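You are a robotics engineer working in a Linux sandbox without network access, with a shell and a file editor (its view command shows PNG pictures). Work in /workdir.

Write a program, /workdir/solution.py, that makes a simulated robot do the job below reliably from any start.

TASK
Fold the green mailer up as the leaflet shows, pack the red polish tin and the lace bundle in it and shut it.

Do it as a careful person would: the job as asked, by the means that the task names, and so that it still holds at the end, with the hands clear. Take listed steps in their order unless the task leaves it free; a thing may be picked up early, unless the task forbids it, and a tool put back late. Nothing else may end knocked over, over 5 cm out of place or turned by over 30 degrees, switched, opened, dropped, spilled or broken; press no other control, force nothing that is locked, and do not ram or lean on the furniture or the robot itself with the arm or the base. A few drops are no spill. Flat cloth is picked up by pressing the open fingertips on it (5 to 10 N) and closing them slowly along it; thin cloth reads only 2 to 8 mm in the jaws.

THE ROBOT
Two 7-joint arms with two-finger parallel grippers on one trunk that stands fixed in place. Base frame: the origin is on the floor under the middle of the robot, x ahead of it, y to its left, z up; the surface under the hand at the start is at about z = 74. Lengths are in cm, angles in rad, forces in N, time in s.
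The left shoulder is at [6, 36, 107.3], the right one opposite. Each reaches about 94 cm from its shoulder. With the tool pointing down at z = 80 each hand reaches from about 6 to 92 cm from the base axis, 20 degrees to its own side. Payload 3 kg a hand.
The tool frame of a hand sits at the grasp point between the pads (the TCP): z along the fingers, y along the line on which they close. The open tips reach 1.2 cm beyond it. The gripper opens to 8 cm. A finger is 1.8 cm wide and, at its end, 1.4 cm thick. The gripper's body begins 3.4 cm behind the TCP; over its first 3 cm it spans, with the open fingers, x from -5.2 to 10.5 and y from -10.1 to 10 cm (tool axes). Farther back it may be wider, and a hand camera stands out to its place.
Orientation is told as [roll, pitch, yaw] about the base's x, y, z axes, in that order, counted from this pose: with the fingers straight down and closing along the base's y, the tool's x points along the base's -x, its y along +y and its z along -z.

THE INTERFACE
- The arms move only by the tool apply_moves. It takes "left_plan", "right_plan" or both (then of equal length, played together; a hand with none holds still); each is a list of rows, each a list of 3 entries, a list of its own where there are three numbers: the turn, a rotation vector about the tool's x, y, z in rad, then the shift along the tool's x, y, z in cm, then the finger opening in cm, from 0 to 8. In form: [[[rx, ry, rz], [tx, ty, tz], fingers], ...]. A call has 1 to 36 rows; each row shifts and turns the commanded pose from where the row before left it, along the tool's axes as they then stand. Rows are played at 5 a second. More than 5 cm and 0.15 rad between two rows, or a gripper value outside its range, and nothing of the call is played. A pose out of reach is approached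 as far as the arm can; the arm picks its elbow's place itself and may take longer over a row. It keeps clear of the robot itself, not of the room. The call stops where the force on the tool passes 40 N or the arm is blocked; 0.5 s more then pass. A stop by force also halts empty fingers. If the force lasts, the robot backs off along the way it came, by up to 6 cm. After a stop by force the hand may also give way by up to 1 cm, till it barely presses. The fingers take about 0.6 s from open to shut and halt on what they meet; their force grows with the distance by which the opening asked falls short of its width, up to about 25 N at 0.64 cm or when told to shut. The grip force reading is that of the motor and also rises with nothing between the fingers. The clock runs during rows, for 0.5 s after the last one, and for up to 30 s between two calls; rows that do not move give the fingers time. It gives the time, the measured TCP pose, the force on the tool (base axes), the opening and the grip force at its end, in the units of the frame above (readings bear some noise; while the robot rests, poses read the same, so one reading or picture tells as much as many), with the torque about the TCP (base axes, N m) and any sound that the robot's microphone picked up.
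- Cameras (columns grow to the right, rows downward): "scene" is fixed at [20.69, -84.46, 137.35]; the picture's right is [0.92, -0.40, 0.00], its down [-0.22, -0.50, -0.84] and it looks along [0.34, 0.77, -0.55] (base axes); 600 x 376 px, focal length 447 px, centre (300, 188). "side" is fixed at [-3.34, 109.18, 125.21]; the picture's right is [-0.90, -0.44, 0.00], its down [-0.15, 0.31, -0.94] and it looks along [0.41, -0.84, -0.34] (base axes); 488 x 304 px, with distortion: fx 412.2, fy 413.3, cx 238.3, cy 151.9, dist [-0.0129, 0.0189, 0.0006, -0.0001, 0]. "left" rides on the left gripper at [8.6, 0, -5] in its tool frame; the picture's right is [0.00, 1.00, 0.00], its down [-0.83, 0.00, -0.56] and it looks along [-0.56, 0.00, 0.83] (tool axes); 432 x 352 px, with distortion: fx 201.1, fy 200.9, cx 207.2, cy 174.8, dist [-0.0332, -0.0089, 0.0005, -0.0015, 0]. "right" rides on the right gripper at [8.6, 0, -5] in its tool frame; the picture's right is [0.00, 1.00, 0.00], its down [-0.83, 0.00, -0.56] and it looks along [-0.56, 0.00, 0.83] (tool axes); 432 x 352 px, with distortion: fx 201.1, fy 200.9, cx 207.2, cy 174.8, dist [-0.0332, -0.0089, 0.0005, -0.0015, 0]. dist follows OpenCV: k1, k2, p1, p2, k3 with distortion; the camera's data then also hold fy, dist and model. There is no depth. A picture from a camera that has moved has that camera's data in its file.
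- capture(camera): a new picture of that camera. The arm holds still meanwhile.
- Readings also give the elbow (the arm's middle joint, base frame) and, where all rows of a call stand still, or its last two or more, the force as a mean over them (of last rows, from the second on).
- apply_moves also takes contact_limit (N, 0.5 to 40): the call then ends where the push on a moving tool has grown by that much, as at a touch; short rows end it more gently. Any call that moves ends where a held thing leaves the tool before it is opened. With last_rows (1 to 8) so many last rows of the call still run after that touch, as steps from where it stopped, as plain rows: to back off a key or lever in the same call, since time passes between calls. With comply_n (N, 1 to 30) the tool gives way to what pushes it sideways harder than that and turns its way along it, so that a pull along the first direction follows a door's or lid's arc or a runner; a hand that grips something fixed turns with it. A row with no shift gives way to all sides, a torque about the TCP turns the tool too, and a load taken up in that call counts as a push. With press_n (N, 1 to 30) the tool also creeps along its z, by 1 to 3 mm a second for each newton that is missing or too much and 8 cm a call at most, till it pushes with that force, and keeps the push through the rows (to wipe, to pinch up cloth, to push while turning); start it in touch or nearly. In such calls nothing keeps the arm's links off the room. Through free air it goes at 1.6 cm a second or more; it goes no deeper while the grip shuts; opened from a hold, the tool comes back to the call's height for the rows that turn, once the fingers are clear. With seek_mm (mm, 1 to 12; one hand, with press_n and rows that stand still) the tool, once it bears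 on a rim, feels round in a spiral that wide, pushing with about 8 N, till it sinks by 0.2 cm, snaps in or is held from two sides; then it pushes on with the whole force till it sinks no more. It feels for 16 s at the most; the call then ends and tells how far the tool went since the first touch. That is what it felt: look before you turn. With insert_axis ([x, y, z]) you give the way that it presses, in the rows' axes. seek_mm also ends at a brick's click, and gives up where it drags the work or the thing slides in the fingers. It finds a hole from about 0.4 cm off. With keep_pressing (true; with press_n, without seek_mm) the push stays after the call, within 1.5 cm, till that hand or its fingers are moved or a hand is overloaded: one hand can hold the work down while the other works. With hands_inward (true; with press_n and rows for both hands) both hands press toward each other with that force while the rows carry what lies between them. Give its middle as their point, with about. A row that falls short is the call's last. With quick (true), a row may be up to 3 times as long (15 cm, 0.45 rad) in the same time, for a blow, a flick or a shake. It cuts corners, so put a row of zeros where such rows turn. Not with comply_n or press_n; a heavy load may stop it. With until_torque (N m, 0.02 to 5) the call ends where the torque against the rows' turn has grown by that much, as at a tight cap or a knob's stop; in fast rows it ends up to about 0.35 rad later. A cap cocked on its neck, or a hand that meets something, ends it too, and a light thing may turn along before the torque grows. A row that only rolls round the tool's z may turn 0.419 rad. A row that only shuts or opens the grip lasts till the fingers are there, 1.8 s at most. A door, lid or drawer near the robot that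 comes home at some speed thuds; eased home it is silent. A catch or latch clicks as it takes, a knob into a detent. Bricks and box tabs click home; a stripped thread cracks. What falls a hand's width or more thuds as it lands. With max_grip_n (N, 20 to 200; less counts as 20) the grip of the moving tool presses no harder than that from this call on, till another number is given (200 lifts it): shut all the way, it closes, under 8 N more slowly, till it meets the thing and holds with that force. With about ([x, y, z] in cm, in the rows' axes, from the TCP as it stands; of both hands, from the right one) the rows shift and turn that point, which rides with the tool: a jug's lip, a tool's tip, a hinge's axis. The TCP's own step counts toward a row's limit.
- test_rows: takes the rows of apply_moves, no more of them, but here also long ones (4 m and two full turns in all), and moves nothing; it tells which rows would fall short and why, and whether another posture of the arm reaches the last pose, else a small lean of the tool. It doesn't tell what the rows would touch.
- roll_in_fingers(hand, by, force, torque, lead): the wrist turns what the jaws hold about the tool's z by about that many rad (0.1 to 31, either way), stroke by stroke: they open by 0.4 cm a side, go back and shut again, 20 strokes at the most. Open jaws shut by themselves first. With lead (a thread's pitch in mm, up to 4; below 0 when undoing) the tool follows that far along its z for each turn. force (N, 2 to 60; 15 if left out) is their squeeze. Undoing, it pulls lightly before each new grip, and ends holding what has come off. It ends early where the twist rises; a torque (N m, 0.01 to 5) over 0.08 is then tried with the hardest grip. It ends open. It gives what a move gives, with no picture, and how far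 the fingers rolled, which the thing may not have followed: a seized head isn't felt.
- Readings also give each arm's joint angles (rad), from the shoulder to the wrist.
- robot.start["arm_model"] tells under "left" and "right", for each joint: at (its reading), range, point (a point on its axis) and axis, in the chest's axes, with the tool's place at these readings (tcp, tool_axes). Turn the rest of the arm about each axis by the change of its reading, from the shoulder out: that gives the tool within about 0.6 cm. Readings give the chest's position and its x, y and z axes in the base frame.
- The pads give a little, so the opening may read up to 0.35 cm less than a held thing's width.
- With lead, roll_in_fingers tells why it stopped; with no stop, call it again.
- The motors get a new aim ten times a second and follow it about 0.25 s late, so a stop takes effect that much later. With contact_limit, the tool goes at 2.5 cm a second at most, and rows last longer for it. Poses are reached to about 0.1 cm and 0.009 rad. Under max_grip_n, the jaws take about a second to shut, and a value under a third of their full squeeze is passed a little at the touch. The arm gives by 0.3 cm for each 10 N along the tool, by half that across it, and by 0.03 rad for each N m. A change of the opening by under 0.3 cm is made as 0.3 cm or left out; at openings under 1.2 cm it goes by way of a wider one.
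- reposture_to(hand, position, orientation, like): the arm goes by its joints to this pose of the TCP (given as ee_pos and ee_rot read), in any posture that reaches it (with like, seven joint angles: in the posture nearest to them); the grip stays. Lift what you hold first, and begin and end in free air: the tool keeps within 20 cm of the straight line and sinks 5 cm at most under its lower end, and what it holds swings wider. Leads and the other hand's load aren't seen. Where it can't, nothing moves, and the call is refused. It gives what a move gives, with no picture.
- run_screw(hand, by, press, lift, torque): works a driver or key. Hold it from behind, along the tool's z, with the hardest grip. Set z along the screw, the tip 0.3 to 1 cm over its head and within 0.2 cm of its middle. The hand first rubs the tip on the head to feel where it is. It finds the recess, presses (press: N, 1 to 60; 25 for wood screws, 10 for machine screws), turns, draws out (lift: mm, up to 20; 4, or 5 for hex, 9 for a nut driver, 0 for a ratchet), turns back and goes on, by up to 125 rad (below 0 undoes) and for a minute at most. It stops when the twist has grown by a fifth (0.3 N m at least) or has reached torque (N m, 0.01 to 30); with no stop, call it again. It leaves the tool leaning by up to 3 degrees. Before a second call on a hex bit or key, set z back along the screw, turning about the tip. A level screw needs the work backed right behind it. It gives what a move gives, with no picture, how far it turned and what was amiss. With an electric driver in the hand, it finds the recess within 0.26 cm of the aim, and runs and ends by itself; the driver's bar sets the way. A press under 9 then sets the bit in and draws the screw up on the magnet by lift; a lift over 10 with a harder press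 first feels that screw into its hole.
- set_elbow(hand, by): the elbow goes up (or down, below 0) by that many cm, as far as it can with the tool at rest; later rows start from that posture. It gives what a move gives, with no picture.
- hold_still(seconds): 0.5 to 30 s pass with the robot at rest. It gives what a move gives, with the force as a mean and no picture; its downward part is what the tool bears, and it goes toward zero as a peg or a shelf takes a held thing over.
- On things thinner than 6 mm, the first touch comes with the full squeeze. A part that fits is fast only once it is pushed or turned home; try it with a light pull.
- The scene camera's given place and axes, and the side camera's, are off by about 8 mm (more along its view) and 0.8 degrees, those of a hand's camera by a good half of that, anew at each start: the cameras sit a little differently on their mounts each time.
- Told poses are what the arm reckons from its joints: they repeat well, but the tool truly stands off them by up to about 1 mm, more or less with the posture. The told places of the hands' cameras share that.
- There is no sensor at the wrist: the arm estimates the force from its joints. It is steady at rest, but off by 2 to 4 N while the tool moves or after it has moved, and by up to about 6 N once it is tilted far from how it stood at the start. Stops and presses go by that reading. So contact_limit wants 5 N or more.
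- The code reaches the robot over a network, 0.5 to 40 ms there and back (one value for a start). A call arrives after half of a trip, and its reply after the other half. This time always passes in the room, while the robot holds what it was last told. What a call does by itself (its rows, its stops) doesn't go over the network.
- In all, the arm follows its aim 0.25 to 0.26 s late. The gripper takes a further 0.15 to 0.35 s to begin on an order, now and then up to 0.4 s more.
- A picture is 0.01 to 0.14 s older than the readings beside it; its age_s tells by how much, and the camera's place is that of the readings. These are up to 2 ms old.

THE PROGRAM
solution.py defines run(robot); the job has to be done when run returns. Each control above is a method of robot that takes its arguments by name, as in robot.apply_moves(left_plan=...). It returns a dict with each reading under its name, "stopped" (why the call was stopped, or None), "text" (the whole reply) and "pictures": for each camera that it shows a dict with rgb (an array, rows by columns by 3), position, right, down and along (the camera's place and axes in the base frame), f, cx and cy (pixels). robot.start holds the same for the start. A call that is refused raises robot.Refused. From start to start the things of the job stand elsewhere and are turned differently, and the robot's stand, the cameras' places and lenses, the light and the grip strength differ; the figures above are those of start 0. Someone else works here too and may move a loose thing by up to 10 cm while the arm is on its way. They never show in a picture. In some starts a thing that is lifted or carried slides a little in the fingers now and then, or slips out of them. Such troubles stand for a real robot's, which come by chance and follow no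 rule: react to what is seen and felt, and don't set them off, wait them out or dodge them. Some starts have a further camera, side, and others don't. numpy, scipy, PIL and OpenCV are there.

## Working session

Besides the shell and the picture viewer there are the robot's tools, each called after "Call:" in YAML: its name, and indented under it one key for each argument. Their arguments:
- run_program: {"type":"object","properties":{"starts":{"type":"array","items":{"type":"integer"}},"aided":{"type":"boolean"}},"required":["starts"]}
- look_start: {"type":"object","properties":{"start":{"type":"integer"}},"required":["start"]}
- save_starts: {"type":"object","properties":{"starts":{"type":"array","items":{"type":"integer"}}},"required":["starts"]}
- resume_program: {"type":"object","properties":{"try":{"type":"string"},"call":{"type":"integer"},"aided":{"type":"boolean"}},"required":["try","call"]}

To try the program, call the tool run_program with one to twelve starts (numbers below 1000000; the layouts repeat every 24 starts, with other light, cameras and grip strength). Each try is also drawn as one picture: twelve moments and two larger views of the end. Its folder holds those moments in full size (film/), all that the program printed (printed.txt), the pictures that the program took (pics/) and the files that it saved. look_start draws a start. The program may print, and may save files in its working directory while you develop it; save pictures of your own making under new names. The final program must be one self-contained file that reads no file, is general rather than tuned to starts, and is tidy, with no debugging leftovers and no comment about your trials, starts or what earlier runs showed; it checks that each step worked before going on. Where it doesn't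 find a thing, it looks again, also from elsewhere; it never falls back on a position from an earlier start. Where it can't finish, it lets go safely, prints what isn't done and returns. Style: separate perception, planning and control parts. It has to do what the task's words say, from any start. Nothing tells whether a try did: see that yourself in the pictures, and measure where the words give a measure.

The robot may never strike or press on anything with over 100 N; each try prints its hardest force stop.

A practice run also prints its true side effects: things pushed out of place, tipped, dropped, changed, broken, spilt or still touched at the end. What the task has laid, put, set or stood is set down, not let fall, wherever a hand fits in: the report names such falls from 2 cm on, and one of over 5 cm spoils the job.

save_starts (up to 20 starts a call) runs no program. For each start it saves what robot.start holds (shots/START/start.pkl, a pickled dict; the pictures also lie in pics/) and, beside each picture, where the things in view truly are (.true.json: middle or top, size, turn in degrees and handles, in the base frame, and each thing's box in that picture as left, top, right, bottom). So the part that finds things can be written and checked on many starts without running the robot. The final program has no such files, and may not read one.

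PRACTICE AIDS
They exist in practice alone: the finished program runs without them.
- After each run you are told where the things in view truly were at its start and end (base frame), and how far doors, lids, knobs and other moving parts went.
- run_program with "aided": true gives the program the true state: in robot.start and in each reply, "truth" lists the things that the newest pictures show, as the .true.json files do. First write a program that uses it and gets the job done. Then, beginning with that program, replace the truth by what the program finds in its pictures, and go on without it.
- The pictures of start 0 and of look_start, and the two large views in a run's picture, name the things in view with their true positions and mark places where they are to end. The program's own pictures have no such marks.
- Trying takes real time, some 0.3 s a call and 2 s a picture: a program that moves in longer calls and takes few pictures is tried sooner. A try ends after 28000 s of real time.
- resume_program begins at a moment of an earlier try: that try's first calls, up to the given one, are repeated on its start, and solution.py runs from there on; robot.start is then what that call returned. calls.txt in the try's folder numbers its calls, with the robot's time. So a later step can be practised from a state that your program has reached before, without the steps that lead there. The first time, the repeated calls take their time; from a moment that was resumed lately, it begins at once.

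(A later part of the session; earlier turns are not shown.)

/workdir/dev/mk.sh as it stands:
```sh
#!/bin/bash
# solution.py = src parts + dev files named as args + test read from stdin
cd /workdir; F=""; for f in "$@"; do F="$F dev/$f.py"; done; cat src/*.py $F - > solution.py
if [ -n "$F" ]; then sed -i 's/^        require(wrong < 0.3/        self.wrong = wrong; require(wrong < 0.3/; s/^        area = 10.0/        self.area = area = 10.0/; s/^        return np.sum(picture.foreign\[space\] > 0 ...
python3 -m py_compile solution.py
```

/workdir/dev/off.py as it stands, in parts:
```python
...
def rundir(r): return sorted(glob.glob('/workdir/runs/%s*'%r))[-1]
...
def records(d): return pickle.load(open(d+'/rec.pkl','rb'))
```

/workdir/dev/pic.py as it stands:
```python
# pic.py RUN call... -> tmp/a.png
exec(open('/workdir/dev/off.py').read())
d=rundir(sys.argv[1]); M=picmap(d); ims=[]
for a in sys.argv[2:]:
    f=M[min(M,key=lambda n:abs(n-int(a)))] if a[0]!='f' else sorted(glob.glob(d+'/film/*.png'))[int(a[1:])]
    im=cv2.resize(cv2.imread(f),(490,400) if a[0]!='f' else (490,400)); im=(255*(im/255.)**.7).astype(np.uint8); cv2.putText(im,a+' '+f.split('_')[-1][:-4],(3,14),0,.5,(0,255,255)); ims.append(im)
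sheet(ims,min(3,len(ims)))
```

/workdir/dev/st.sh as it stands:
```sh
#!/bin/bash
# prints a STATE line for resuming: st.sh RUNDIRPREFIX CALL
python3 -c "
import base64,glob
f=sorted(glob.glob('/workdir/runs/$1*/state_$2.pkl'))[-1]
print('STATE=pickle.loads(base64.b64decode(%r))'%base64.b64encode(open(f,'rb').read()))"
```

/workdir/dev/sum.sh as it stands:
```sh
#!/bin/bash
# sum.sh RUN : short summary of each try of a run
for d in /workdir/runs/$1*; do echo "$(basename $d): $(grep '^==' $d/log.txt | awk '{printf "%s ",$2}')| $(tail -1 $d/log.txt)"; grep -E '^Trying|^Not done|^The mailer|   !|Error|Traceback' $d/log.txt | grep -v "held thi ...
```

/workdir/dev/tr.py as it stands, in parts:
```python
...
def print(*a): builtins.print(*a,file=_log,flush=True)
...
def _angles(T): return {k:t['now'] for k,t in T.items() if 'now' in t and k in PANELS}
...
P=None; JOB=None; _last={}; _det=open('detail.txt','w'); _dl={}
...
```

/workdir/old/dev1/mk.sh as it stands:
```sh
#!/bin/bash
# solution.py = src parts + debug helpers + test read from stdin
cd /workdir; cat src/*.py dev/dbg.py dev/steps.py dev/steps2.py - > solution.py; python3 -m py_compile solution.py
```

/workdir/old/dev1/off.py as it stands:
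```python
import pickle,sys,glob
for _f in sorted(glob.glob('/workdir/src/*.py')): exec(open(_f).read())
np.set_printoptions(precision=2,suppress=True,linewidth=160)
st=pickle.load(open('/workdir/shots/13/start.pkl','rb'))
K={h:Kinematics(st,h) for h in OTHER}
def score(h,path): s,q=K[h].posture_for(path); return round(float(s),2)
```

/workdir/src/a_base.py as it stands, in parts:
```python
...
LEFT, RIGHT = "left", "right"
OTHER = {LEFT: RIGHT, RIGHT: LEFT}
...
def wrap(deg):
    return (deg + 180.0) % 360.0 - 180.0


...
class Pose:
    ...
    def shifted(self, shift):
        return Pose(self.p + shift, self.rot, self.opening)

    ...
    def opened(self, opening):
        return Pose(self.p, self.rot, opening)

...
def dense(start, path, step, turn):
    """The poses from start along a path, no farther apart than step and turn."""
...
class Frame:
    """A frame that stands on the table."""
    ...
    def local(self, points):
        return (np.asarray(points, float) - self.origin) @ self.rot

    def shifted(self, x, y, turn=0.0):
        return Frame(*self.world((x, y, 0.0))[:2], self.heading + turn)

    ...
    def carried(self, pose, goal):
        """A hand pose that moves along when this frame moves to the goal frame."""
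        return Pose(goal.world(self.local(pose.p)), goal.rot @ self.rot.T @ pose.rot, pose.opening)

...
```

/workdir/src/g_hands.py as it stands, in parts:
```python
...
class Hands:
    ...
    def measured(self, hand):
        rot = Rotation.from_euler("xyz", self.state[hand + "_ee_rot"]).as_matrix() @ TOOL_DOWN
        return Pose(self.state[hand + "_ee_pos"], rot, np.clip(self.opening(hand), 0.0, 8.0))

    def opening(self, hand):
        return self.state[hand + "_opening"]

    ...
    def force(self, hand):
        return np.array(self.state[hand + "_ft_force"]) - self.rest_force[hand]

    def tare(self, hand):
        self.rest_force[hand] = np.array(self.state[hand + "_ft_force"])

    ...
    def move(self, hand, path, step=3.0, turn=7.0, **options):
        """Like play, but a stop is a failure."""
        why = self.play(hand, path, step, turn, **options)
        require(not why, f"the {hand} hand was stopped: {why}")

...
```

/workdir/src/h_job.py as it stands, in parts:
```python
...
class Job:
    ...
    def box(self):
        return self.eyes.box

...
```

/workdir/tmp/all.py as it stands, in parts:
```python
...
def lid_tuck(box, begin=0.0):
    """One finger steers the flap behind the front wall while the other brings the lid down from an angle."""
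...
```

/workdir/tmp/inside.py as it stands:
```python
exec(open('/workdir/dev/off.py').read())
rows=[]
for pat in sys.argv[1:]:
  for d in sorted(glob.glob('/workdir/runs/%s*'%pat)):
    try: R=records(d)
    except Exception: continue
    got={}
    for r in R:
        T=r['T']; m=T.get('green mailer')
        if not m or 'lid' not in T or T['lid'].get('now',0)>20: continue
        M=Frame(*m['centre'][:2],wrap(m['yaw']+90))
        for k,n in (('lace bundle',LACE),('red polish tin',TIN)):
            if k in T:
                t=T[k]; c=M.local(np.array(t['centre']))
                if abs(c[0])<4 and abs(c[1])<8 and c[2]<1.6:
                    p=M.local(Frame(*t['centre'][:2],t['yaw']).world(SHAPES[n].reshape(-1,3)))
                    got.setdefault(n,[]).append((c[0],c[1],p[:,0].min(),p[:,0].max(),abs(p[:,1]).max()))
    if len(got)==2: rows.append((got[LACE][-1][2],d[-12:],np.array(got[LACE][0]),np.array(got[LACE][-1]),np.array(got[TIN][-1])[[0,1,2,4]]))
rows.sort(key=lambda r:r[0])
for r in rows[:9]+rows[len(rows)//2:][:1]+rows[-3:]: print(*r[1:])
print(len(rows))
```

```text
truly, at the start (base frame, cm): green mailer middle [45.3, 2.1, 74.1], turned 25.0 degrees; red polish tin middle [38.9, 41.0, 75.0], turned 173.0 degrees; green mailer inside top [45.2, 2.5, 74.3], turned 25.0 degrees; lace bundle middle [40.8, -28.3, 74.8], turned -73.0 degrees; leaflet middle [80.5, -42.7, 87.3], turned -91.0 degrees; green mailer front wall middle [49.0, -5.8, 74.1], turned to 0.0 degrees (shut 90.0, open 0.0); green mailer right lid wing middle [48.1, 22.6, 74.1], turned to 0.0 degrees (shut 90.0, open 0.0); green mailer right front ear middle [59.8, -0.8, 74.1], turned to -0.0 degrees (shut 90.0, open 0.0); green mailer right back ear middle [52.6, 15.0, 74.1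], turned to 0.0 degrees (shut 90.0, open 0.0); green mailer left front ear middle [38.0, -10.7, 74.1], turned to -0.0 degrees (shut 90.0, open 0.0); green mailer tuck flap middle [34.6, 25.5, 74.1], turned to -0.0 degrees (shut 90.0, open 0.0); green mailer lid middle [38.1, 18.0, 74.1], turned to -0.0 degrees (shut 90.0, open 0.0); green mailer right inner wall middle [63.4, 10.4, 74.1], turned to 0.0 degrees (shut 90.0, open 0.0); green mailer right wall top middle [60.3, 9.0, 74.1], turned to 0.0 degrees (shut 90.0, open 0.0); green mailer right outer wall middle [57.2, 7.5, 74.1], turned to -0.0 degrees (shut 90.0, open 0.0); green mailer back wall middle [41.7, 10.1, 74.1], turned to -0.0 degrees (shut 90.0, open 0.0)
truly, at the end (base frame, cm): green mailer middle [52.7, 17.3, 74.1], turned -93.0 degrees; red polish tin middle [51.6, 20.9, 75.3], turned 171.0 degrees; green mailer inside top [53.1, 17.3, 74.3], turned -93.0 degrees; lace bundle middle [52.8, 14.5, 75.1], turned -154.0 degrees; green mailer left wall top middle [53.2, 26.8, 80.5], turned to 86.7 degrees (shut 90.0, open 0.0); green mailer left front ear middle [50.0, 27.0, 77.2], turned to 89.5 degrees (shut 90.0, open 0.0); green mailer left outer wall middle [53.2, 27.1, 77.3], turned to 89.6 degrees (shut 90.0, open 0.0); green mailer left lid wing middle [53.3, 25.9, 77.9], turned to 91.7 degrees (shut 90.0, open 0.0); green mailer left inner wall middle [53.2, 26.4, 77.4], turned to 92.7 degrees (shut 90.0, open 0.0); green mailer left back ear middle [56.3, 26.6, 77.1], turned to 89.5 degrees (shut 90.0, open 0.0); green mailer lid middle [52.7, 17.3, 80.2], turned to 91.4 degrees (shut 90.0, open 0.0); green mailer front wall middle [47.0, 17.6, 77.3], turned to 89.3 degrees (shut 90.0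, open 0.0); green mailer tuck flap middle [47.3, 17.6, 77.2], turned to 88.1 degrees (shut 90.0, open 0.0); green mailer back wall middle [58.3, 17.0, 77.3], turned to 91.0 degrees (shut 90.0, open 0.0)
truly, parts that move: green mailer front wall turns from 90 (shut) to 0 (open) degrees: 0 at the start, 0 to 90.2 on the way, 89.3 at the end; green mailer right lid wing turns from 90 (shut) to 0 (open) degrees: 0 at the start, 0 to 172 on the way, 92.2 at the end; green mailer right front ear turns from 90 (shut) to 0 (open) degrees: -0 at the start, -1.8 to 163.3 on the way, 89.5 at the end; green mailer right back ear turns from 90 (shut) to 0 (open) degrees: 0 at the start, -59.9 to 165.5 on the way, 89.5 at the end; green mailer left front ear turns from 90 (shut) to 0 (open) degrees: -0 at the start, -0 to 158.2 on the way, 89.5 at the end; green mailer tuck flap turns from 90 (shut) to 0 (open) degrees: -0 at the start, -0 to 105.1 on the way, 88.1 at the end; green mailer lid turns from 90 (shut) to 0 (open) degrees: -0 at the start, -0.5 to 91.5 on the way, 91.4 at the end; green mailer right inner wall turns from 90 (shut) to 0 (open) degrees: 0 at the start, 0 to 133.4 on the way, 92.9 at the end

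start 120: the program ran to its end; ended at 1036 s after 615 calls; force stops 1, the hardest at 40 N; side effects: none; picture: runs/099_start120/film.png
truly, at the start (base frame, cm): green mailer middle [45.2, 10.8, 74.1], turned -72.0 degrees; red polish tin middle [51.6, 37.5, 75.0], turned 73.0 degrees; green mailer inside top [45.5, 11.0, 74.3], turned -72.0 degrees; lace bundle middle [63.2, -5.1, 74.8], turned -134.0 degrees; green mailer left wall top middle [40.0, 26.5, 74.1], turned to 0.0 degrees (shut 90.0, open 0.0); green mailer left inner wall middle [38.9, 29.7, 74.1], turned to 0.0 degrees (shut 90.0, open 0.0); green mailer right front ear middle [40.7, -3.3, 74.1], turned to -0.0 degrees (shut 90.0, open 0.0); green mailer left outer wall middle [41.1, 23.2, 74.1], turned to -0.0 degrees (shut 90.0, open 0.0); green mailer left back ear middle [49.6, 24.9, 74.1], turned to 0.0 degrees (shut 90.0, open 0.0); green mailer right outer wall middle [49.3, -1.5, 74.1], turned to -0.0 degrees (shut 90.0, open 0.0); green mailer right wall top middle [50.3, -4.8, 74.1], turned to 0.0 degrees (shut 90.0, open 0.0); green mailer right inner wall middle [51.4, -8.1, 74.1], turned to 0.0 degrees (shut 90.0, open 0.0); green mailer left front ear middle [33.2, 19.5, 74.1], turned to -0.0 degrees (shut 90.0, open 0.0); green mailer front wall middle [36.8, 8.1, 74.1], turned to 0.0 degrees (shut 90.0, open 0.0); green mailer left lid wing middle [58.3, 26.8, 74.1], turned to 0.0 degrees (shut 90.0, open 0.0); green mailer back wall middle [53.5, 13.6, 74.1], turned to -0.0 degrees (shut 90.0, open 0.0)
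truly, at the end (base frame, cm): green mailer middle [49.3, 22.8, 74.1], turned -97.0 degrees; red polish tin middle [48.2, 26.3, 75.3], turned 67.0 degrees; green mailer inside top [49.7, 22.8, 74.3], turned -97.0 degrees; lace bundle middle [49.1, 19.6, 75.1], turned -158.0 degrees; green mailer left wall top middle [50.5, 32.2, 80.5], turned to 88.1 degrees (shut 90.0, open 0.0); green mailer left lid wing middle [50.5, 31.3, 77.9], turned to 92.0 degrees (shut 90.0, open 0.0); green mailer left front ear middle [47.3, 32.6, 77.2], turned to 89.5 degrees (shut 90.0, open 0.0); green mailer left outer wall middle [50.5, 32.6, 77.3], turned to 89.6 degrees (shut 90.0, open 0.0); green mailer left inner wall middle [50.4, 31.9, 77.4], turned to 91.2 degrees (shut 90.0, open 0.0); green mailer left back ear middle [53.5, 31.8, 77.1], turned to 89.5 degrees (shut 90.0, open 0.0); green mailer lid middle [49.3, 22.8, 80.2], turned to 91.4 degrees (shut 90.0, open 0.0); green mailer front wall middle [43.6, 23.5, 77.3], turned to 89.4 degrees (shut 90.0, open 0.0); green mailer tuck flap middle [43.9, 23.5, 77.2], turned to 88.2 degrees (shut 90.0, open 0.0); green mailer back wall middle [54.8, 22.1, 77.3], turned to 91.0 degrees (shut 90.0, open 0.0); leaflet middle [74.2, -37.9, 87.3], turned -93.0 degrees; green mailer right wall top middle [48.1, 13.4, 80.5], turned to 87.2 degrees (shut 90.0, open 0.0)
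truly, parts that move: green mailer left wall top turns from 90 (shut) to 0 (open) degrees: 0 at the start, 0 to 90.6 on the way, 88.1 at the end; green mailer left inner wall turns from 90 (shut) to 0 (open) degrees: 0 at the start, 0 to 124.8 on the way, 91.2 at the end; green mailer right front ear turns from 90 (shut) to 0 (open) degrees: -0 at the start, -1.4 to 167.2 on the way, 89.5 at the end; green mailer left outer wall turns from 90 (shut) to 0 (open) degrees: -0 at the start, -1.3 to 90.5 on the way, 89.6 at the end; green mailer left back ear turns from 90 (shut) to 0 (open) degrees: 0 at the start, -64.4 to 148.8 on the way, 89.5 at the end; green mailer right outer wall turns from 90 (shut) to 0 (open) degrees: -0 at the start, -0.7 to 90.5 on the way, 89.6 at the end; green mailer right wall top turns from 90 (shut) to 0 (open) degrees: 0 at the start, -0.1 to 90.9 on the way, 87.2 at the end; green mailer right inner wall turns from 90 (shut) to 0 (open) degrees: 0 at the start, 0 to 133.9 on the way, 92.1 at the end

start 121: the program ran to its end; ended at 1042 s after 607 calls; force stops 0; side effects: none; picture: runs/099_start121/film.png
truly, at the start (base frame, cm): green mailer middle [36.1, 15.2, 74.1], turned -101.0 degrees; red polish tin middle [46.0, 44.6, 75.0], turned 148.0 degrees; green mailer inside top [36.5, 15.2, 74.3], turned -101.0 degrees; lace bundle middle [31.0, -27.7, 74.8], turned -114.0 degrees; green mailer left inner wall middle [39.8, 34.8, 74.1], turned to 0.0 degrees (shut 90.0, open 0.0); green mailer left wall top middle [39.1, 31.4, 74.1], turned to 0.0 degrees (shut 90.0, open 0.0); green mailer left outer wall middle [38.5, 28.0, 74.1], turned to -0.0 degrees (shut 90.0, open 0.0); green mailer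 left back ear middle [46.8, 25.4, 74.1], turned to 0.0 degrees (shut 90.0, open 0.0); green mailer right back ear middle [42.4, 1.8, 74.1], turned to 0.0 degrees (shut 90.0, open 0.0); green mailer right inner wall middle [32.4, -4.3, 74.1], turned to 0.0 degrees (shut 90.0, open 0.0); green mailer right wall top middle [33.1, -1.0, 74.1], turned to 0.0 degrees (shut 90.0, open 0.0); green mailer right outer wall middle [33.7, 2.5, 74.1], turned to -0.0 degrees (shut 90.0, open 0.0); green mailer right lid wing middle [51.2, 1.2, 74.1], turned to 0.0 degrees (shut 90.0, open 0.0); green mailer left front ear middle [29.8, 28.6, 74.1], turned to -0.0 degrees (shut 90.0, open 0.0); green mailer left lid wing middle [55.3, 22.8, 74.1], turned to 0.0 degrees (shut 90.0, open 0.0); green mailer right front ear middle [25.4, 5.0, 74.1], turned to -0.0 degrees (shut 90.0, open 0.0)
truly, at the end (base frame, cm): green mailer middle [46.2, -3.8, 74.1], turned -103.0 degrees; red polish tin middle [45.6, -0.3, 75.3], turned 135.0 degrees; green mailer inside top [46.6, -3.9, 74.3], turned -103.0 degrees; lace bundle middle [45.6, -6.6, 75.1], turned -165.0 degrees; green mailer right wall top middle [44.1, -13.1, 80.5], turned to 88.6 degrees (shut 90.0, open 0.0); green mailer right outer wall middle [44.0, -13.4, 77.3], turned to 89.6 degrees (shut 90.0, open 0.0); green mailer right back ear middle [47.1, -13.7, 77.1], turned to 89.5 degrees (shut 90.0, open 0.0); green mailer right lid wing middle [44.4, -12.2, 77.9], turned to 91.6 degrees (shut 90.0, open 0.0); green mailer right inner wall middle [44.2, -12.7, 77.4], turned to 90.8 degrees (shut 90.0, open 0.0); green mailer right front ear middle [41.0, -12.3, 77.2], turned to 89.5 degrees (shut 90.0, open 0.0); leaflet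 middle [75.2, -22.0, 87.3], turned -86.0 degrees
truly, parts that move: green mailer left inner wall turns from 90 (shut) to 0 (open) degrees: 0 at the start, -0.1 to 127.7 on the way, 91.4 at the end; green mailer left wall top turns from 90 (shut) to 0 (open) degrees: 0 at the start, -0.1 to 90.9 on the way, 88 at the end; green mailer left outer wall turns from 90 (shut) to 0 (open) degrees: -0 at the start, -1.8 to 90.4 on the way, 89.6 at the end; green mailer left back ear turns from 90 (shut) to 0 (open) degrees: 0 at the start, -65.9 to 152 on the way, 89.5 at the end; green mailer right back ear turns from 90 (shut) to 0 (open) degrees: 0 at the start, -65.9 to 164.9 on the way, 89.5 at the end; green mailer right inner wall turns from 90 (shut) to 0 (open) degrees: 0 at the start, 0 to 133.1 on the way, 90.8 at the end; green mailer right wall top turns from 90 (shut) to 0 (open) degrees: 0 at the start, -0.2 to 90.9 on the way, 88.6 at the end; green mailer right outer wall turns from 90 (shut) to 0 (open) degrees: -0 at the start, -0.7 to 90.5 on the way, 89.6 at the end
```

```bash
cd /workdir; dev/sum.sh 099 | cut -c1-150; grep -h along runs/099*/log.txt | awk '{printf "%s:%s:%s ",$3,$(NF-1),$NF}'
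```

```text
099_start110: 0 54 192 217 257 299 371 415 453 497 539 570 585 611 634 | end 636 t1072 peak1
    The mailer is folded, packed and shut.
099_start111: 0 50 195 216 253 295 399 443 483 616 660 702 729 746 772 794 | end 796 t1291 peak4
    Trying to lock the right wall: the mailer does not look as it should.
    The mailer is folded, packed and shut.
099_start112: 0 49 156 181 220 262 316 358 483 517 560 599 628 641 669 691 | end 693 t1164 peak2
    Trying to lock the right wall: it did not hold.
    The mailer is folded, packed and shut.
099_start113: 0 53 244 264 303 343 410 454 470 546 592 631 656 670 698 723 | end 725 t1249 peak2
       ! 145 left hand out of reach, approached as far as the arm can
       ! 147 left hand out of reach, approached as far as the arm can
       ! 152 left hand out of reach, approached as far as the arm can
       ! 154 left hand out of reach, approached as far as the arm can
       ! 159 left hand out of reach, approached as far as the arm can
       ! 161 left hand out of reach, approached as far as the arm can
       ! 163 left hand out of reach, approached as far as the arm can
       ! 464  5 (right hand):  at 41 N 
    Trying to lock the right wall: the right hand was stopped:  5 (right hand):  at 41 N 
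    The mailer is folded, packed and shut.
099_start114: 0 51 155 173 213 255 323 367 404 447 489 518 533 559 582 | end 584 t982 peak2
    The mailer is folded, packed and shut.
099_start115: 0 51 113 204 227 267 309 380 424 461 505 554 579 592 620 643 | end 645 t1100 peak3
       ! 102  4 (right hand):  at 40 N 
    Trying to break the back crease: the left hand does not hold the right inner wall.
       ! 152 left hand out of reach, approached as far as the arm can
    The mailer is folded, packed and shut.
099_start116: 0 51 207 225 265 307 376 420 470 514 556 583 598 624 647 | end 649 t1087 peak2
    The mailer is folded, packed and shut.
099_start117: 0 51 170 193 232 274 331 375 427 484 526 555 568 596 618 | end 620 t1073 peak3
       ! 120 left hand out of reach, approached as far as the arm can
    The mailer is folded, packed and shut.
099_start118: 0 52 135 160 200 242 310 354 405 447 487 516 529 557 577 596 615 635 | end 658 t1085 peak35
       ! 103  6 (left hand):  at 40 N 
    Trying to press the lid home: it did not hold.
    Trying to press the lid home: it did not hold.
    Trying to press the lid home: it did not hold.
    Trying to press the lid home: it did not hold.
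    Not done: press the lid home
099_start119: 0 48 187 207 244 286 343 387 435 476 516 543 558 584 606 | end 608 t1028 peak2
       ! 127  5 (right hand):  at 40 N 
       ! 138 left hand out of reach, approached as far as the arm can
    The mailer is folded, packed and shut.
099_start120: 0 50 155 178 217 259 340 384 436 480 522 549 564 590 613 | end 615 t1036 peak1
       ! 126  5 (left hand):  at 40 N 
    The mailer is folded, packed and shut.
099_start121: 0 50 133 156 195 237 307 351 389 426 467 509 536 553 583 605 | end 607 t1042 peak4
    Trying to pack the lace bundle: the right arm cannot change its posture: it found no way there; nothing moved.
    The mailer is folded, packed and shut.
lace:False:0.00 tin:False:0.00 lace:False:0.40 tin:False:0.04 lace:False:0.00 tin:False:0.00 lace:False:0.24 tin:False:0.11 lace:False:0.21 tin:False:0.00 lace:False:0.21 tin:False:0.01 lace:False:0.02 tin:False:0.00 lace:False:0.23 tin:False:0.06 lace:False:0.28 tin:False:0.00 lace:False:0.31 tin:False:0.07 tin:False:0.00 lace:False:0.38 tin:False:0.02 lace:False:0.00 tin:False:0.00 lace:False:0.27 tin:False:0.06 tin:False:0.00 lace:False:0.27 tin:False:0.07 tin:False:0.00 lace:False:0.31 tin:False:0.01 lace:False:0.01 tin:False:0.00 lace:False:0.37 tin:False:0.02 lace:False:0.35 tin:False:0.00 lace:False:0.34 tin:False:0.05 tin:False:0.00 lace:False:0.30 lace:False:0.31 tin:False:0.20 
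```

```bash
cd /workdir && cat > tmp/lace.py <<'E'
exec(open('/workdir/dev/off.py').read())
d=rundir(sys.argv[1]); last=None
for r in records(d):
    T=r['T']; m=T.get('green mailer')
    if not m: continue
    M=Frame(*m['centre'][:2],wrap(m['yaw']+90)); out=[]
    for k in ('lace bundle','red polish tin'):
        if k in T:
            c=M.local(np.array(T[k]['centre']))
            if abs(c[0])<9 and abs(c[1])<9: out.append('%s %s %.0f t%.0f'%(k[:3],c,wrap(2*(T[k]['yaw']-M.heading))/2,T[k]['tilt']))
    if out: print(r['pics'][-1][0],r['kind'],*out)
E
python3 tmp/lace.py 099_start118; sed -n '/pack the lace/,/pack the tin/p' runs/099_start118/log.txt | cut -c1-160; awk '$1>=428 && $1<=442' runs/099_start118/detail.txt | cut -c1-140; python3 tmp/inside.py 099
```

```text
432 track lac [-3.55 -3.49 12.1 ] 28 t0
447 track lac [ 0.46 -3.27  1.1 ] 30 t0
453 track lac [ 0.46 -3.27  1.1 ] 30 t0
457 find lac [ 0.46 -3.27  1.1 ] 30 t0
459 find lac [ 0.46 -3.27  1.1 ] 30 t0
461 find lac [ 0.46 -3.27  1.1 ] 30 t0
463 find lac [ 0.46 -3.27  1.1 ] 30 t0
469 find lac [ 0.46 -3.27  1.1 ] 30 t0
472 track lac [ 0.46 -3.27  1.1 ] 30 t0 red [-5.06  3.55 12.  ] 38 t0
487 track lac [ 0.37 -3.16  1.1 ] 30 t0 red [-1.05  3.43  1.3 ] 39 t0
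492 track lac [ 0.37 -3.16  1.1 ] 30 t0 red [-1.05  3.43  1.3 ] 39 t0
503 track lac [ 0.35 -3.18  1.2 ] 30 t0 red [-1.1   3.48  1.3 ] 39 t0
516 track lac [ 0.36 -3.28  1.2 ] 30 t0 red [-1.08  3.38  1.3 ] 39 t0
519 track lac [ 0.36 -3.28  1.2 ] 30 t0 red [-1.08  3.38  1.3 ] 39 t0
529 track lac [ 0.35 -3.18  1.2 ] 30 t0 red [-1.1   3.48  1.3 ] 38 t0
536 track lac [ 0.36 -3.28  1.1 ] 30 t0 red [-1.08  3.38  1.3 ] 39 t0
545 track lac [ 0.36 -3.28  1.2 ] 30 t0 red [-1.08  3.38  1.3 ] 39 t0
557 track lac [ 0.35 -3.18  1.2 ] 30 t0 red [-1.08  3.38  1.3 ] 39 t0
564 track lac [ 0.35 -3.18  1.1 ] 29 t0 red [-1.08  3.38  1.3 ] 38 t0
577 track lac [-0.25 -3.27  1.1 ] 30 t0 red [-1.31  3.55  1.3 ] 38 t0
596 track lac [-0.25 -3.27  1.1 ] 30 t0 red [-1.31  3.55  1.3 ] 38 t0
615 track lac [-0.25 -3.27  1.1 ] 30 t0 red [-1.19  3.47  1.3 ] 38 t0
635 track lac [-0.25 -3.27  1.1 ] 30 t0 red [-1.19  3.47  1.3 ] 38 t0
656 track lac [-0.29 -3.36  1.1 ] 30 t0 red [-1.02  3.4   1.3 ] 36 t0
== 405 pack the lace bundle t699 peak30
  413 see 0.15,-0.11,-0.2 w0.00  | rbe=90 | (53.0,8.1,7) 
  contents (0, 0) 0
  419 lace (53.3,-37.0,-75) z0.8 err [0.02 0.37] -0
  421 lace (53.3,-37.0,-75) z0.8 err [-0.01  0.35] -1
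  423 lace (53.3,-37.0,-75) z0.8 err [-0.03  0.64] -0
  429 lace (50.3,-16.9,35) z12.4 err [-0.1   0.05] 0
  432 see 0.02,0.15,-0.3 w0.00  | row=90 | (53.0,8.1,7)  R[ 1 -1  1]/2.34
  along 438 lace bundle False 0.31
  447 see 0.09,-0.05,-0.0 w0.00  |  | (52.8,8.1,6) 
  contents (1, -1) 24
== 447 pack the tin t760 peak4
428 carry:1958/pack R*(-9.0,-26.0,13.2)F[ 1  1 -1]/2.34  box-0.2,0.1,0  
430 carry:1958/pack R*(-6.8,-5.0,12.9)F[ 1 -1  1]/2.34  box-0.2,0.1,0  
433 carry:1958/pack R*(-6.8,-5.0,12.9)F[ 1 -1  0]/2.34  box-0.0,-0.2,0  
434 carry:1958/pack R*(-2.8,-5.0,9.0)F[0 0 0]/2.34  box-0.0,-0.2,0  
435 set_down:1966/pack R*(-2.8,-5.0,3.4)F[1 0 1]/2.34  box-0.0,-0.2,0  
436 set_down:1970/pack R*(-2.8,-5.0,3.4)F[1 0 2]/3.14  box-0.2,-0.2,-0  
437 set_down:1972/pack R*(-2.8,-5.0,4.9)F[ 0 -1 -1]/3.14  box-0.2,-0.2,-0  
439 set_down:1976/pack R*(-2.8,-5.0,11.4)F[ 0 -1 -1]/3.14  box-0.2,-0.2,-0  
440 park:1424/release R(-2.8,-5.0,11.4)F[ 1 -1 -1]/3.14  box-0.2,-0.2,-0  
441 release:1578/let_go R*(-2.9,-5.0,15.9)F[ 1  1 -1]/3.83  box-0.2,-0.2,-0  
442 rise:1416/park  box-0.2,-0.2,-0  
099_start117 [ 0.18 -3.31 -4.64  5.01  6.44] [ 0.11 -3.2  -4.74  4.97  6.25] [-1.22  3.46 -3.93  6.16]
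099_start113 [ 0.22 -3.15 -4.61  5.04  6.28] [ 0.16 -3.   -4.73  5.04  5.98] [-0.78  3.46 -3.5   6.15]
099_start116 [ 0.32 -3.16 -4.57  5.2   6.15] [ 0.24 -2.95 -4.67  5.15  5.86] [-1.23  3.07 -3.95  5.77]
099_start121 [ 0.3  -3.01 -4.53  5.12  6.14] [ 0.26 -2.92 -4.59  5.12  5.97] [-1.15  3.22 -3.85  5.94]
099_start112 [ 0.18 -3.51 -4.61  4.97  6.71] [ 0.28 -3.39 -4.55  5.1   6.52] [-1.28  3.34 -3.99  6.04]
099_start118 [ 0.46 -3.27 -4.33  5.25  6.47] [ 0.35 -3.18 -4.48  5.17  6.31] [-1.08  3.38 -3.8   6.08]
099_start111 [ 0.4  -2.88 -4.42  5.23  6.01] [ 0.4  -2.88 -4.45  5.26  5.94] [-1.63  3.46 -4.35  6.15]
099_start115 [ 0.43 -3.08 -4.4   5.25  6.2 ] [ 0.39 -3.02 -4.43  5.22  6.14] [-1.69  3.26 -4.41  5.95]
099_start114 [ 0.43 -3.08 -4.4   5.25  6.2 ] [ 0.43 -3.08 -4.43  5.28  6.13] [-1.51  3.31 -4.21  6.02]
099_start111 [ 0.4  -2.88 -4.42  5.23  6.01] [ 0.4  -2.88 -4.45  5.26  5.94] [-1.63  3.46 -4.35  6.15]
099_start110 [ 0.33 -3.06 -4.49  5.15  6.19] [ 0.43 -3.07 -4.39  5.26  6.2 ] [-1.27  3.26 -3.97  5.97]
099_start120 [ 0.47 -3.28 -4.32  5.26  6.48] [ 0.45 -3.17 -4.38  5.27  6.3 ] [-1.27  3.26 -3.97  5.97]
099_start119 [ 0.49 -3.   -4.34  5.31  6.13] [ 0.45 -2.88 -4.37  5.28  6.01] [-1.08  3.35 -3.78  6.06]
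12
```

```bash
cd /workdir && awk '$1>=560 && $1<=578' runs/099_start118/detail.txt | cut -c1-150; sed -n '/shut the lid/,$p' runs/099_start118/log.txt | head -8 | cut -c1-170; echo; grep -A9 "shut_lid" runs/099_start110/detail.txt | grep shut_lid | cut -c1-150; cat > tmp/inside2.py <<'E'
exec(open('/workdir/dev/off.py').read())
rows=[]
for pat in sys.argv[1:]:
  for d in sorted(glob.glob('/workdir/runs/%s*'%pat)):
    try: R=records(d)
    except Exception: continue
    a=b=None
    for r in R:
        T=r['T']; m=T.get('green mailer')
        if not m or 'lid' not in T or 'lace bundle' not in T: continue
        M=Frame(*m['centre'][:2],wrap(m['yaw']+90)); c=M.local(np.array(T['lace bundle']['centre']))[:2]
        if T['lid']['now']<20: a=c
        else: b=c
    if a is not None and b is not None: rows.append((b[0]-a[0],d[-12:],a,b))
rows.sort(key=lambda r:r[0])
for r in rows[:8]+rows[-2:]: print('%.2f'%r[0],*r[1:])
print(len(rows))
E
python3 tmp/inside2.py 089 090 091 092 093 099; python3 dev/pic.py 099_start118 563 564 576 577 f10 f11
```

```text
560 rise:1416/park  box-0.1,0.0,-1  
561 park:1424/release  box-0.1,0.0,-1  
562 fly:1445/look  box-0.1,0.0,-1  
565 fly:1445/shut_lid  box-0.0,0.1,-0  
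566 shut_lid:2075/<module> L*(7.4,0.1,23.3)F[ 0 -2  2]/4.69  box-0.0,0.1,-0  
567 shut_lid:2078/<module> L*(0.9,0.1,14.2)F[3 2 3]/7.99 tf=94 lid=13 bw=91 box-0.4,0.2,0  
568 shut_lid:2078/<module> L*(-0.5,0.0,11.6)F[0 0 3]/6.47 lid=38 tf=115 box-0.3,0.1,-0  stopped in row 9 (left hand): the held thing left the tool; th
569 shut_lid:2078/<module> L*(-2.1,-0.1,8.7)F[ 1 -1  4]/6.73 lid=71 tf=105 box-0.1,0.0,0  
570 shut_lid:2079/<module> L*(-2.8,0.0,8.2)F[-1  2 10]/7.92 lid=82 tf=96 box-0.4,0.1,-0  
571 bear_down:1407/feel_lid L*(-2.8,0.1,8.2)F[-1  3 14]/7.92  box-0.4,0.1,-0  
572 bear_down:1407/feel_lid L*(-2.8,0.0,8.2)F[ 1  4 18]/7.95  box-0.4,0.1,-0  
573 feel_lid:2096/shut_lid L*(-3.1,0.1,8.8)F[ 1  0 -3]/7.95  box-0.6,0.0,-0  
574 rise:1416/fly  box-0.6,0.0,-0  
575 fly:1445/look  box-0.6,0.0,-0  
578 fly:1445/press_lid  box-0.1,0.1,0  
== 557 shut the lid t960 peak4
  564 see 0.06,-0.10,-0.0 w0.01  |  | (50.0,1.8,-8) 
   ! 568 stopped in row 9 (left hand): the held thing left the tool; the commanded pose is now the measured one
  577 see 0.11,-0.06,-0.0 w0.00 tf-7 | lid=82 tf=97 | (49.4,1.8,-8) 
== 577 press the lid home t996 peak21
  596 see 0.11,-0.06,0.2 w0.00 tf-7 |  | (49.2,2.1,-8) 
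Trying to press the lid home: it did not hold.
== 596 press the lid home t1017 peak34

619 fly:1445/shut_lid  box-0.0,0.2,-1  
620 shut_lid:2075/<module> L*(7.6,-0.1,23.4)F[-1 -3 -1]/4.70  box-0.0,0.2,-1  
621 shut_lid:2078/<module> L*(0.8,-0.1,14.4)F[1 1 3]/6.97 tf=96 lid=19 bw=91 box-0.1,0.2,-1  
622 shut_lid:2078/<module> L*(-2.1,-0.1,8.8)F[0 2 6]/6.78 lid=68 tf=104 box-0.0,0.1,-0  
623 shut_lid:2079/<module> L*(-2.8,-0.1,8.0)F[2 3 3]/7.99 lid=85 tf=94 box-0.4,0.1,-1  
630 feel_lid:2096/shut_lid L*(-2.9,0.2,8.3)F[1 1 0]/7.99  box-0.5,0.2,-0  
-0.64 099_start118 [ 0.35 -3.18] [-0.29 -3.36]
-0.44 /090_start24 [ 0.26 -3.3 ] [-0.18 -3.45]
-0.40 /090_start46 [ 0.43 -3.07] [ 0.04 -3.13]
-0.37 /093_start98 [ 0.46 -3.27] [ 0.09 -3.21]
-0.35 093_start101 [ 0.4  -2.99] [ 0.05 -2.9 ]
-0.30 /092_start94 [ 0.45 -3.17] [ 0.15 -3.21]
-0.29 /092_start97 [ 0.45 -3.07] [ 0.16 -3.14]
-0.27 /090_start49 [ 0.48 -2.97] [ 0.21 -2.92]
0.00 /089_start36 [ 0.25 -2.79] [ 0.25 -2.79]
0.02 /091_start74 [ 0.36 -3.24] [ 0.39 -3.69]
68
```

View /workdir/tmp/a.png

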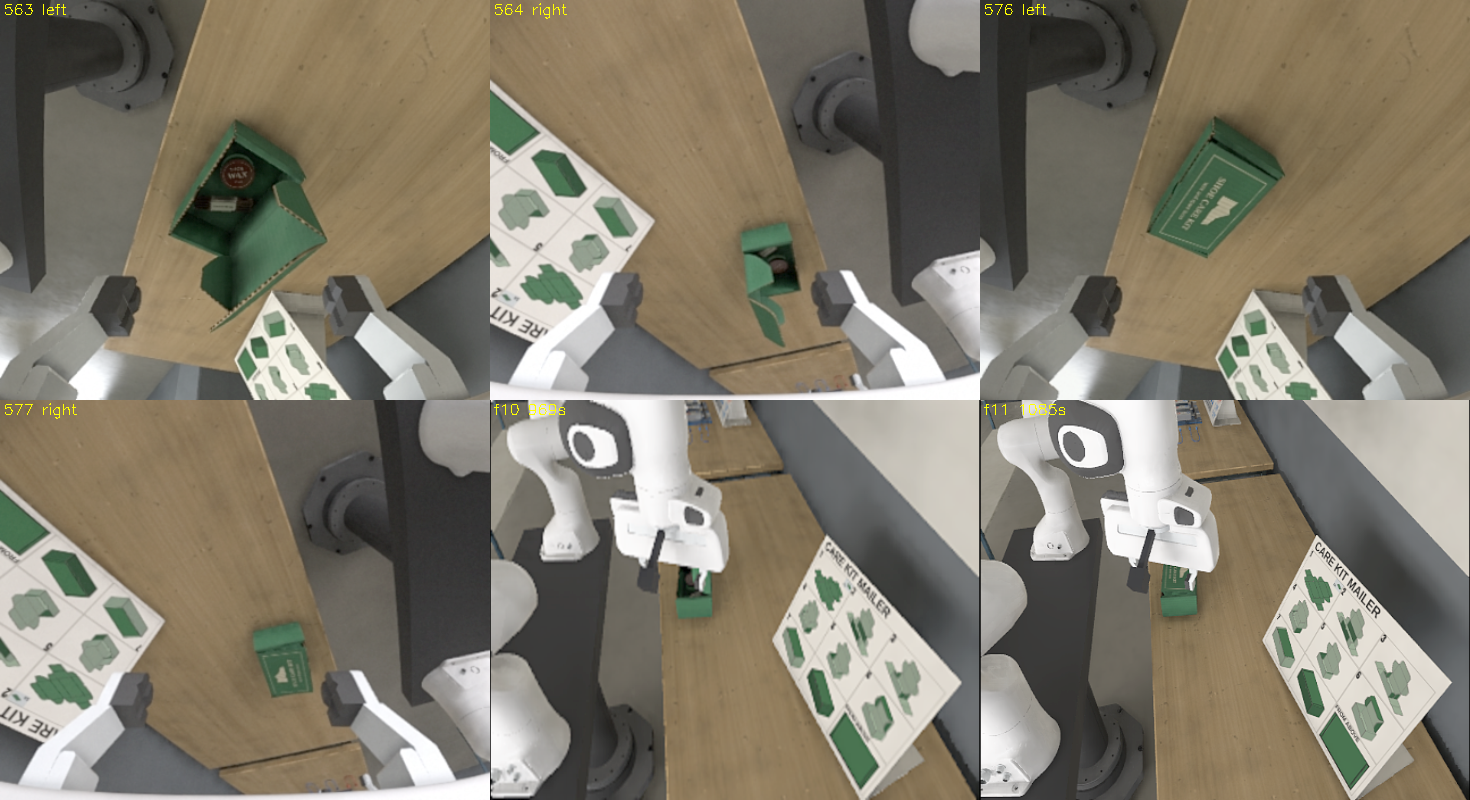

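```bash
cd /workdir && (dev/st.sh 099_start118 557; cat <<'E'
def lace(tag=''):
    T=P.fresh; m=T['green mailer']; M=Frame(*m['centre'][:2],wrap(m['yaw']+90)); H=JOB.hands; a=_angles(T)
    print(P.n,tag,'L',JOB.box.local(H.measured(LEFT).p)[[0,2]],'%.1f'%H.opening(LEFT),(JOB.box.rot.T@H.force(LEFT)).round(),'box',JOB.box.local(np.array(m['centre'])),'t',m['tilt'],'lid',a.get('lid'),a.get('tuck flap'),*[M.local(np.array(T[k]['centre']))[[0,2]] for k in('lace bundle','red polish tin') if k in T])
def experiment(j):
    H=j.hands
    for h in OTHER: H.aim[h]=H.measured(h)
    j.holding={LEFT:None,RIGHT:None}; j.eyes.box=P.box(P.T).shifted(0.06,-0.1)
    steer,lower=lid_tuck(j.box,0.0); print([round(p.opening,1) for p in steer])
    H.move(LEFT,steer[0]); H.tare(LEFT)
    rows=dense(H.aim[LEFT],[p for p in steer[1:] for _ in range(2)],0.6,7.0)
    for i in range(0,len(rows),3):
        H.move(LEFT,rows[i:i+3],0.7); lace(i)
    H.move(LEFT,lower,0.4); lace()
E
) | dev/mk.sh tr
```

```text
(no output)
```

Call:
resume_program:
  try: "099_start118"
  call: 566
  aided: true

```text
start 118: the program ran to its end; ended at 1002 s after 18 calls; force stops 1, the hardest at 40 N; side effects: wm box lid is still touched; picture: runs/100_start118/film.png
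truly, at the start (base frame, cm): green mailer middle [54.4, 1.3, 74.1], turned -83.0 degrees; red polish tin middle [65.2, 25.1, 75.0], turned 38.0 degrees; green mailer inside top [54.8, 1.3, 74.3], turned -83.0 degrees; lace bundle middle [53.3, -37.0, 74.8], turned -75.0 degrees; green mailer right front ear middle [47.2, -11.7, 74.1], turned to -0.0 degrees (shut 90.0, open 0.0); green mailer right inner wall middle [56.8, -18.5, 74.1], turned to 0.0 degrees (shut 90.0, open 0.0); green mailer right wall top middle [56.4, -15.1, 74.1], turned to 0.0 degrees (shut 90.0, open 0.0); green mailer right outer wall middle [56.0, -11.6, 74.1], turned to -0.0 degrees (shut 90.0, open 0.0); green mailer left inner wall middle [51.9, 21.1, 74.1], turned to 0.0 degrees (shut 90.0, open 0.0); green mailer left wall top middle [52.3, 17.7, 74.1], turned to 0.0 degrees (shut 90.0, open 0.0); green mailer left back ear middle [61.5, 14.3, 74.1], turned to 0.0 degrees (shut 90.0, open 0.0); green mailer left outer wall middle [52.8, 14.2, 74.1], turned to -0.0 degrees (shut 90.0, open 0.0); green mailer left lid wing middle [70.4, 14.4, 74.1], turned to 0.0 degrees (shut 90.0, open 0.0); green mailer right back ear middle [64.4, -9.5, 74.1], turned to 0.0 degrees (shut 90.0, open 0.0); green mailer front wall middle [45.7, 0.2, 74.1], turned to 0.0 degrees (shut 90.0, open 0.0); green mailer left front ear middle [44.3, 12.1, 74.1], turned to -0.0 degrees (shut 90.0, open 0.0)
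truly, at the end (base frame, cm): green mailer middle [49.6, 1.7, 74.1], turned -98.0 degrees; red polish tin middle [48.7, 5.5, 75.3], turned 30.0 degrees; green mailer inside top [50.0, 1.7, 74.3], turned -98.0 degrees; lace bundle middle [49.2, -1.5, 75.1], turned 21.0 degrees; green mailer lid middle [49.6, 1.7, 80.8], turned to 85.4 degrees (shut 90.0, open 0.0); green mailer tuck flap middle [44.2, 2.5, 78.3], turned to 94.0 degrees (shut 90.0, open 0.0); green mailer front wall middle [43.9, 2.5, 77.3], turned to 89.4 degrees (shut 90.0, open 0.0); green mailer back wall middle [55.1, 0.9, 77.3], turned to 91.1 degrees (shut 90.0, open 0.0); green mailer left lid wing middle [50.7, 10.2, 78.5], turned to 92.6 degrees (shut 90.0, open 0.0); green mailer right lid wing middle [48.2, -6.8, 78.5], turned to 93.0 degrees (shut 90.0, open 0.0); green mailer left wall top middle [50.9, 11.1, 80.5], turned to 86.8 degrees (shut 90.0, open 0.0); green mailer right wall top middle [48.2, -7.7, 80.5], turned to 87.3 degrees (shut 90.0, open 0.0); green mailer left inner wall middle [50.9, 10.8, 77.4], turned to 92.5 degrees (shut 90.0, open 0.0); green mailer right inner wall middle [48.2, -7.3, 77.4], turned to 92.0 degrees (shut 90.0, open 0.0); green mailer left front ear middle [47.8, 11.6, 77.2], turned to 89.5 degrees (shut 90.0, open 0.0); green mailer right front ear middle [45.1, -7.2, 77.2], turned to 89.5 degrees (shut 90.0, open 0.0)
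truly, parts that move: green mailer right front ear turns from 90 (shut) to 0 (open) degrees: -0 at the start, -0 to 160.9 on the way, 89.5 at the end; green mailer right inner wall turns from 90 (shut) to 0 (open) degrees: 0 at the start, 0 to 129.5 on the way, 92 at the end; green mailer right wall top turns from 90 (shut) to 0 (open) degrees: 0 at the start, -0.2 to 90.5 on the way, 87.3 at the end; green mailer right outer wall turns from 90 (shut) to 0 (open) degrees: -0 at the start, -4.4 to 90.5 on the way, 89.6 at the end; green mailer left inner wall turns from 90 (shut) to 0 (open) degrees: 0 at the start, -0.1 to 127.1 on the way, 92.5 at the end; green mailer left wall top turns from 90 (shut) to 0 (open) degrees: 0 at the start, -0.1 to 89.6 on the way, 86.8 at the end; green mailer left back ear turns from 90 (shut) to 0 (open) degrees: 0 at the start, -64.4 to 153.7 on the way, 89.5 at the end; green mailer left outer wall turns from 90 (shut) to 0 (open) degrees: -0 at the start, -1 to 90.5 on the way, 89.6 at the end
```

```bash
cd /workdir && cat runs/100_start118/log.txt | cut -c1-170
```

```text
[4.7, 4.7, 5.0, 5.5, 6.1, 7.0, 7.3, 6.6, 6.0, 6.0, 6.4, 6.6, 6.7]
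559 0 L [ 6.87 21.93] 4.7 [3. 1. 2.] box [-0.06  0.09  0.1 ] t 0 lid 0.1 51.0 [0.35 1.1 ] [-1.08  1.3 ]
560 3 L [ 5.87 20.48] 4.7 [3. 1. 2.] box [-0.06  0.09  0.1 ] t 0 lid 0.1 51.0 [0.35 1.1 ] [-1.08  1.3 ]
561 6 L [ 5.15 19.68] 5.0 [2. 2. 1.] box [-0.06  0.09  0.1 ] t 0 lid 1.4 54.6 [0.35 1.1 ] [-1.08  1.3 ]
562 9 L [ 4.41 19.13] 5.5 [2. 2. 3.] box [-0.06  0.09  0.1 ] t 0 lid 3.8 59.2 [0.35 1.1 ] [-1.08  1.3 ]
563 12 L [ 3.17 18.37] 5.5 [2. 1. 2.] box [-0.06  0.09  0.1 ] t 0 lid 7.3 67.6 [0.35 1.1 ] [-1.08  1.3 ]
564 15 L [ 2.51 17.4 ] 6.1 [2. 1. 3.] box [-0.06  0.09  0.2 ] t 0 lid 10.4 75.3 [0.35 1.2 ] [-1.08  1.3 ]
565 18 L [ 1.77 16.53] 6.1 [3. 2. 4.] box [-0.06  0.09  0.1 ] t 0 lid 14.3 81.6 [0.35 1.1 ] [-1.08  1.3 ]
566 21 L [ 1.01 14.9 ] 7.0 [ 1. -1.  2.] box [-0.06  0.09  0.1 ] t 0 lid 19.3 90.9 [0.35 1.1 ] [-1.08  1.3 ]
567 24 L [ 0.58 13.9 ] 7.2 [ 3. -1.  3.] box [-0.16  0.07  0.1 ] t 0 lid 20.9 99.4 [0.35 1.1 ] [-1.08  1.3 ]
568 27 L [-0.04 12.56] 7.2 [4. 1. 9.] box [-0.16  0.07  0.1 ] t 0 lid 29.7 105.6 [0.35 1.1 ] [-1.08  1.3 ]
569 30 L [-0.49 11.63] 6.6 [2. 1. 8.] box [-0.36  0.04  0.1 ] t 0 lid 36.5 114.7 [0.35 1.1 ] [-1.08  1.3 ]
570 33 L [-0.8  10.71] 5.7 [-0.  1.  5.] box [-0.36  0.04  0.1 ] t 0 lid 45.7 124.5 [0.25 1.1 ] [-1.19  1.3 ]
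571 36 L [-1.2   9.89] 6.1 [0. 2. 2.] box [-0.15 -0.03  0.1 ] t 0 lid 53.2 120.7 [0.25 1.1 ] [-1.19  1.3 ]
572 39 L [-1.58  9.22] 6.2 [3. 2. 3.] box [-0.15 -0.03  0.1 ] t 0 lid 60.2 118.5 [0.2 1.1] [-1.37  1.3 ]
573 42 L [-2.02  8.83] 6.6 [0. 0. 5.] box [-0.25 -0.04  0.1 ] t 0 lid 66.7 110.4 [0.05 1.1 ] [-1.31  1.3 ]
574 45 L [-2.1  8.8] 6.7 [0. 1. 7.] box [-0.25 -0.04  0.1 ] t 0 lid 68.6 108.2 [0.05 1.1 ] [-1.31  1.3 ]
575  L [-2.86  8.  ] 8.0 [1. 1. 5.] box [-0.45 -0.07  0.1 ] t 0 lid 85.4 94.0 [0.05 1.1 ] [-1.42  1.3 ]
end 575 t1002 peak12
```

```bash
cd /workdir && (dev/st.sh 093_start102 457; cat <<'E'
def lace(tag=''):
    T=P.fresh; m=T['green mailer']; M=Frame(*m['centre'][:2],wrap(m['yaw']+90)); H=JOB.hands; a=_angles(T); t=T['lace bundle']
    print(tag,'R',M.local(H.measured(RIGHT).p),'box',JOB.box.local(np.array(m['centre'])),'%.0f'%wrap(M.heading-JOB.box.heading),'t',m['tilt'],'lid',a.get('lid'),a.get('right lid wing'),M.local(np.array(t['centre'])),wrap(2*(t['yaw']-M.heading))/2)
def experiment(j):
    H=j.hands
    for h in OTHER: H.aim[h]=H.measured(h)
    here=H.aim[RIGHT]=H.aim[RIGHT].opened(0.0); j.eyes.box=P.box(P.T); lace()
    c=here.p-3*here.rot[:,0]; A=Frame(*c[:2],0)
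    for deg in range(2,19,2):
        B=Frame(*(c+j.box.rot@(0,0.05*deg,0))[:2],deg)
        H.move(RIGHT,A.carried(here,B),0.3,1.0); lace(deg)
E
) | dev/mk.sh tr
```

```text
(no output)
```

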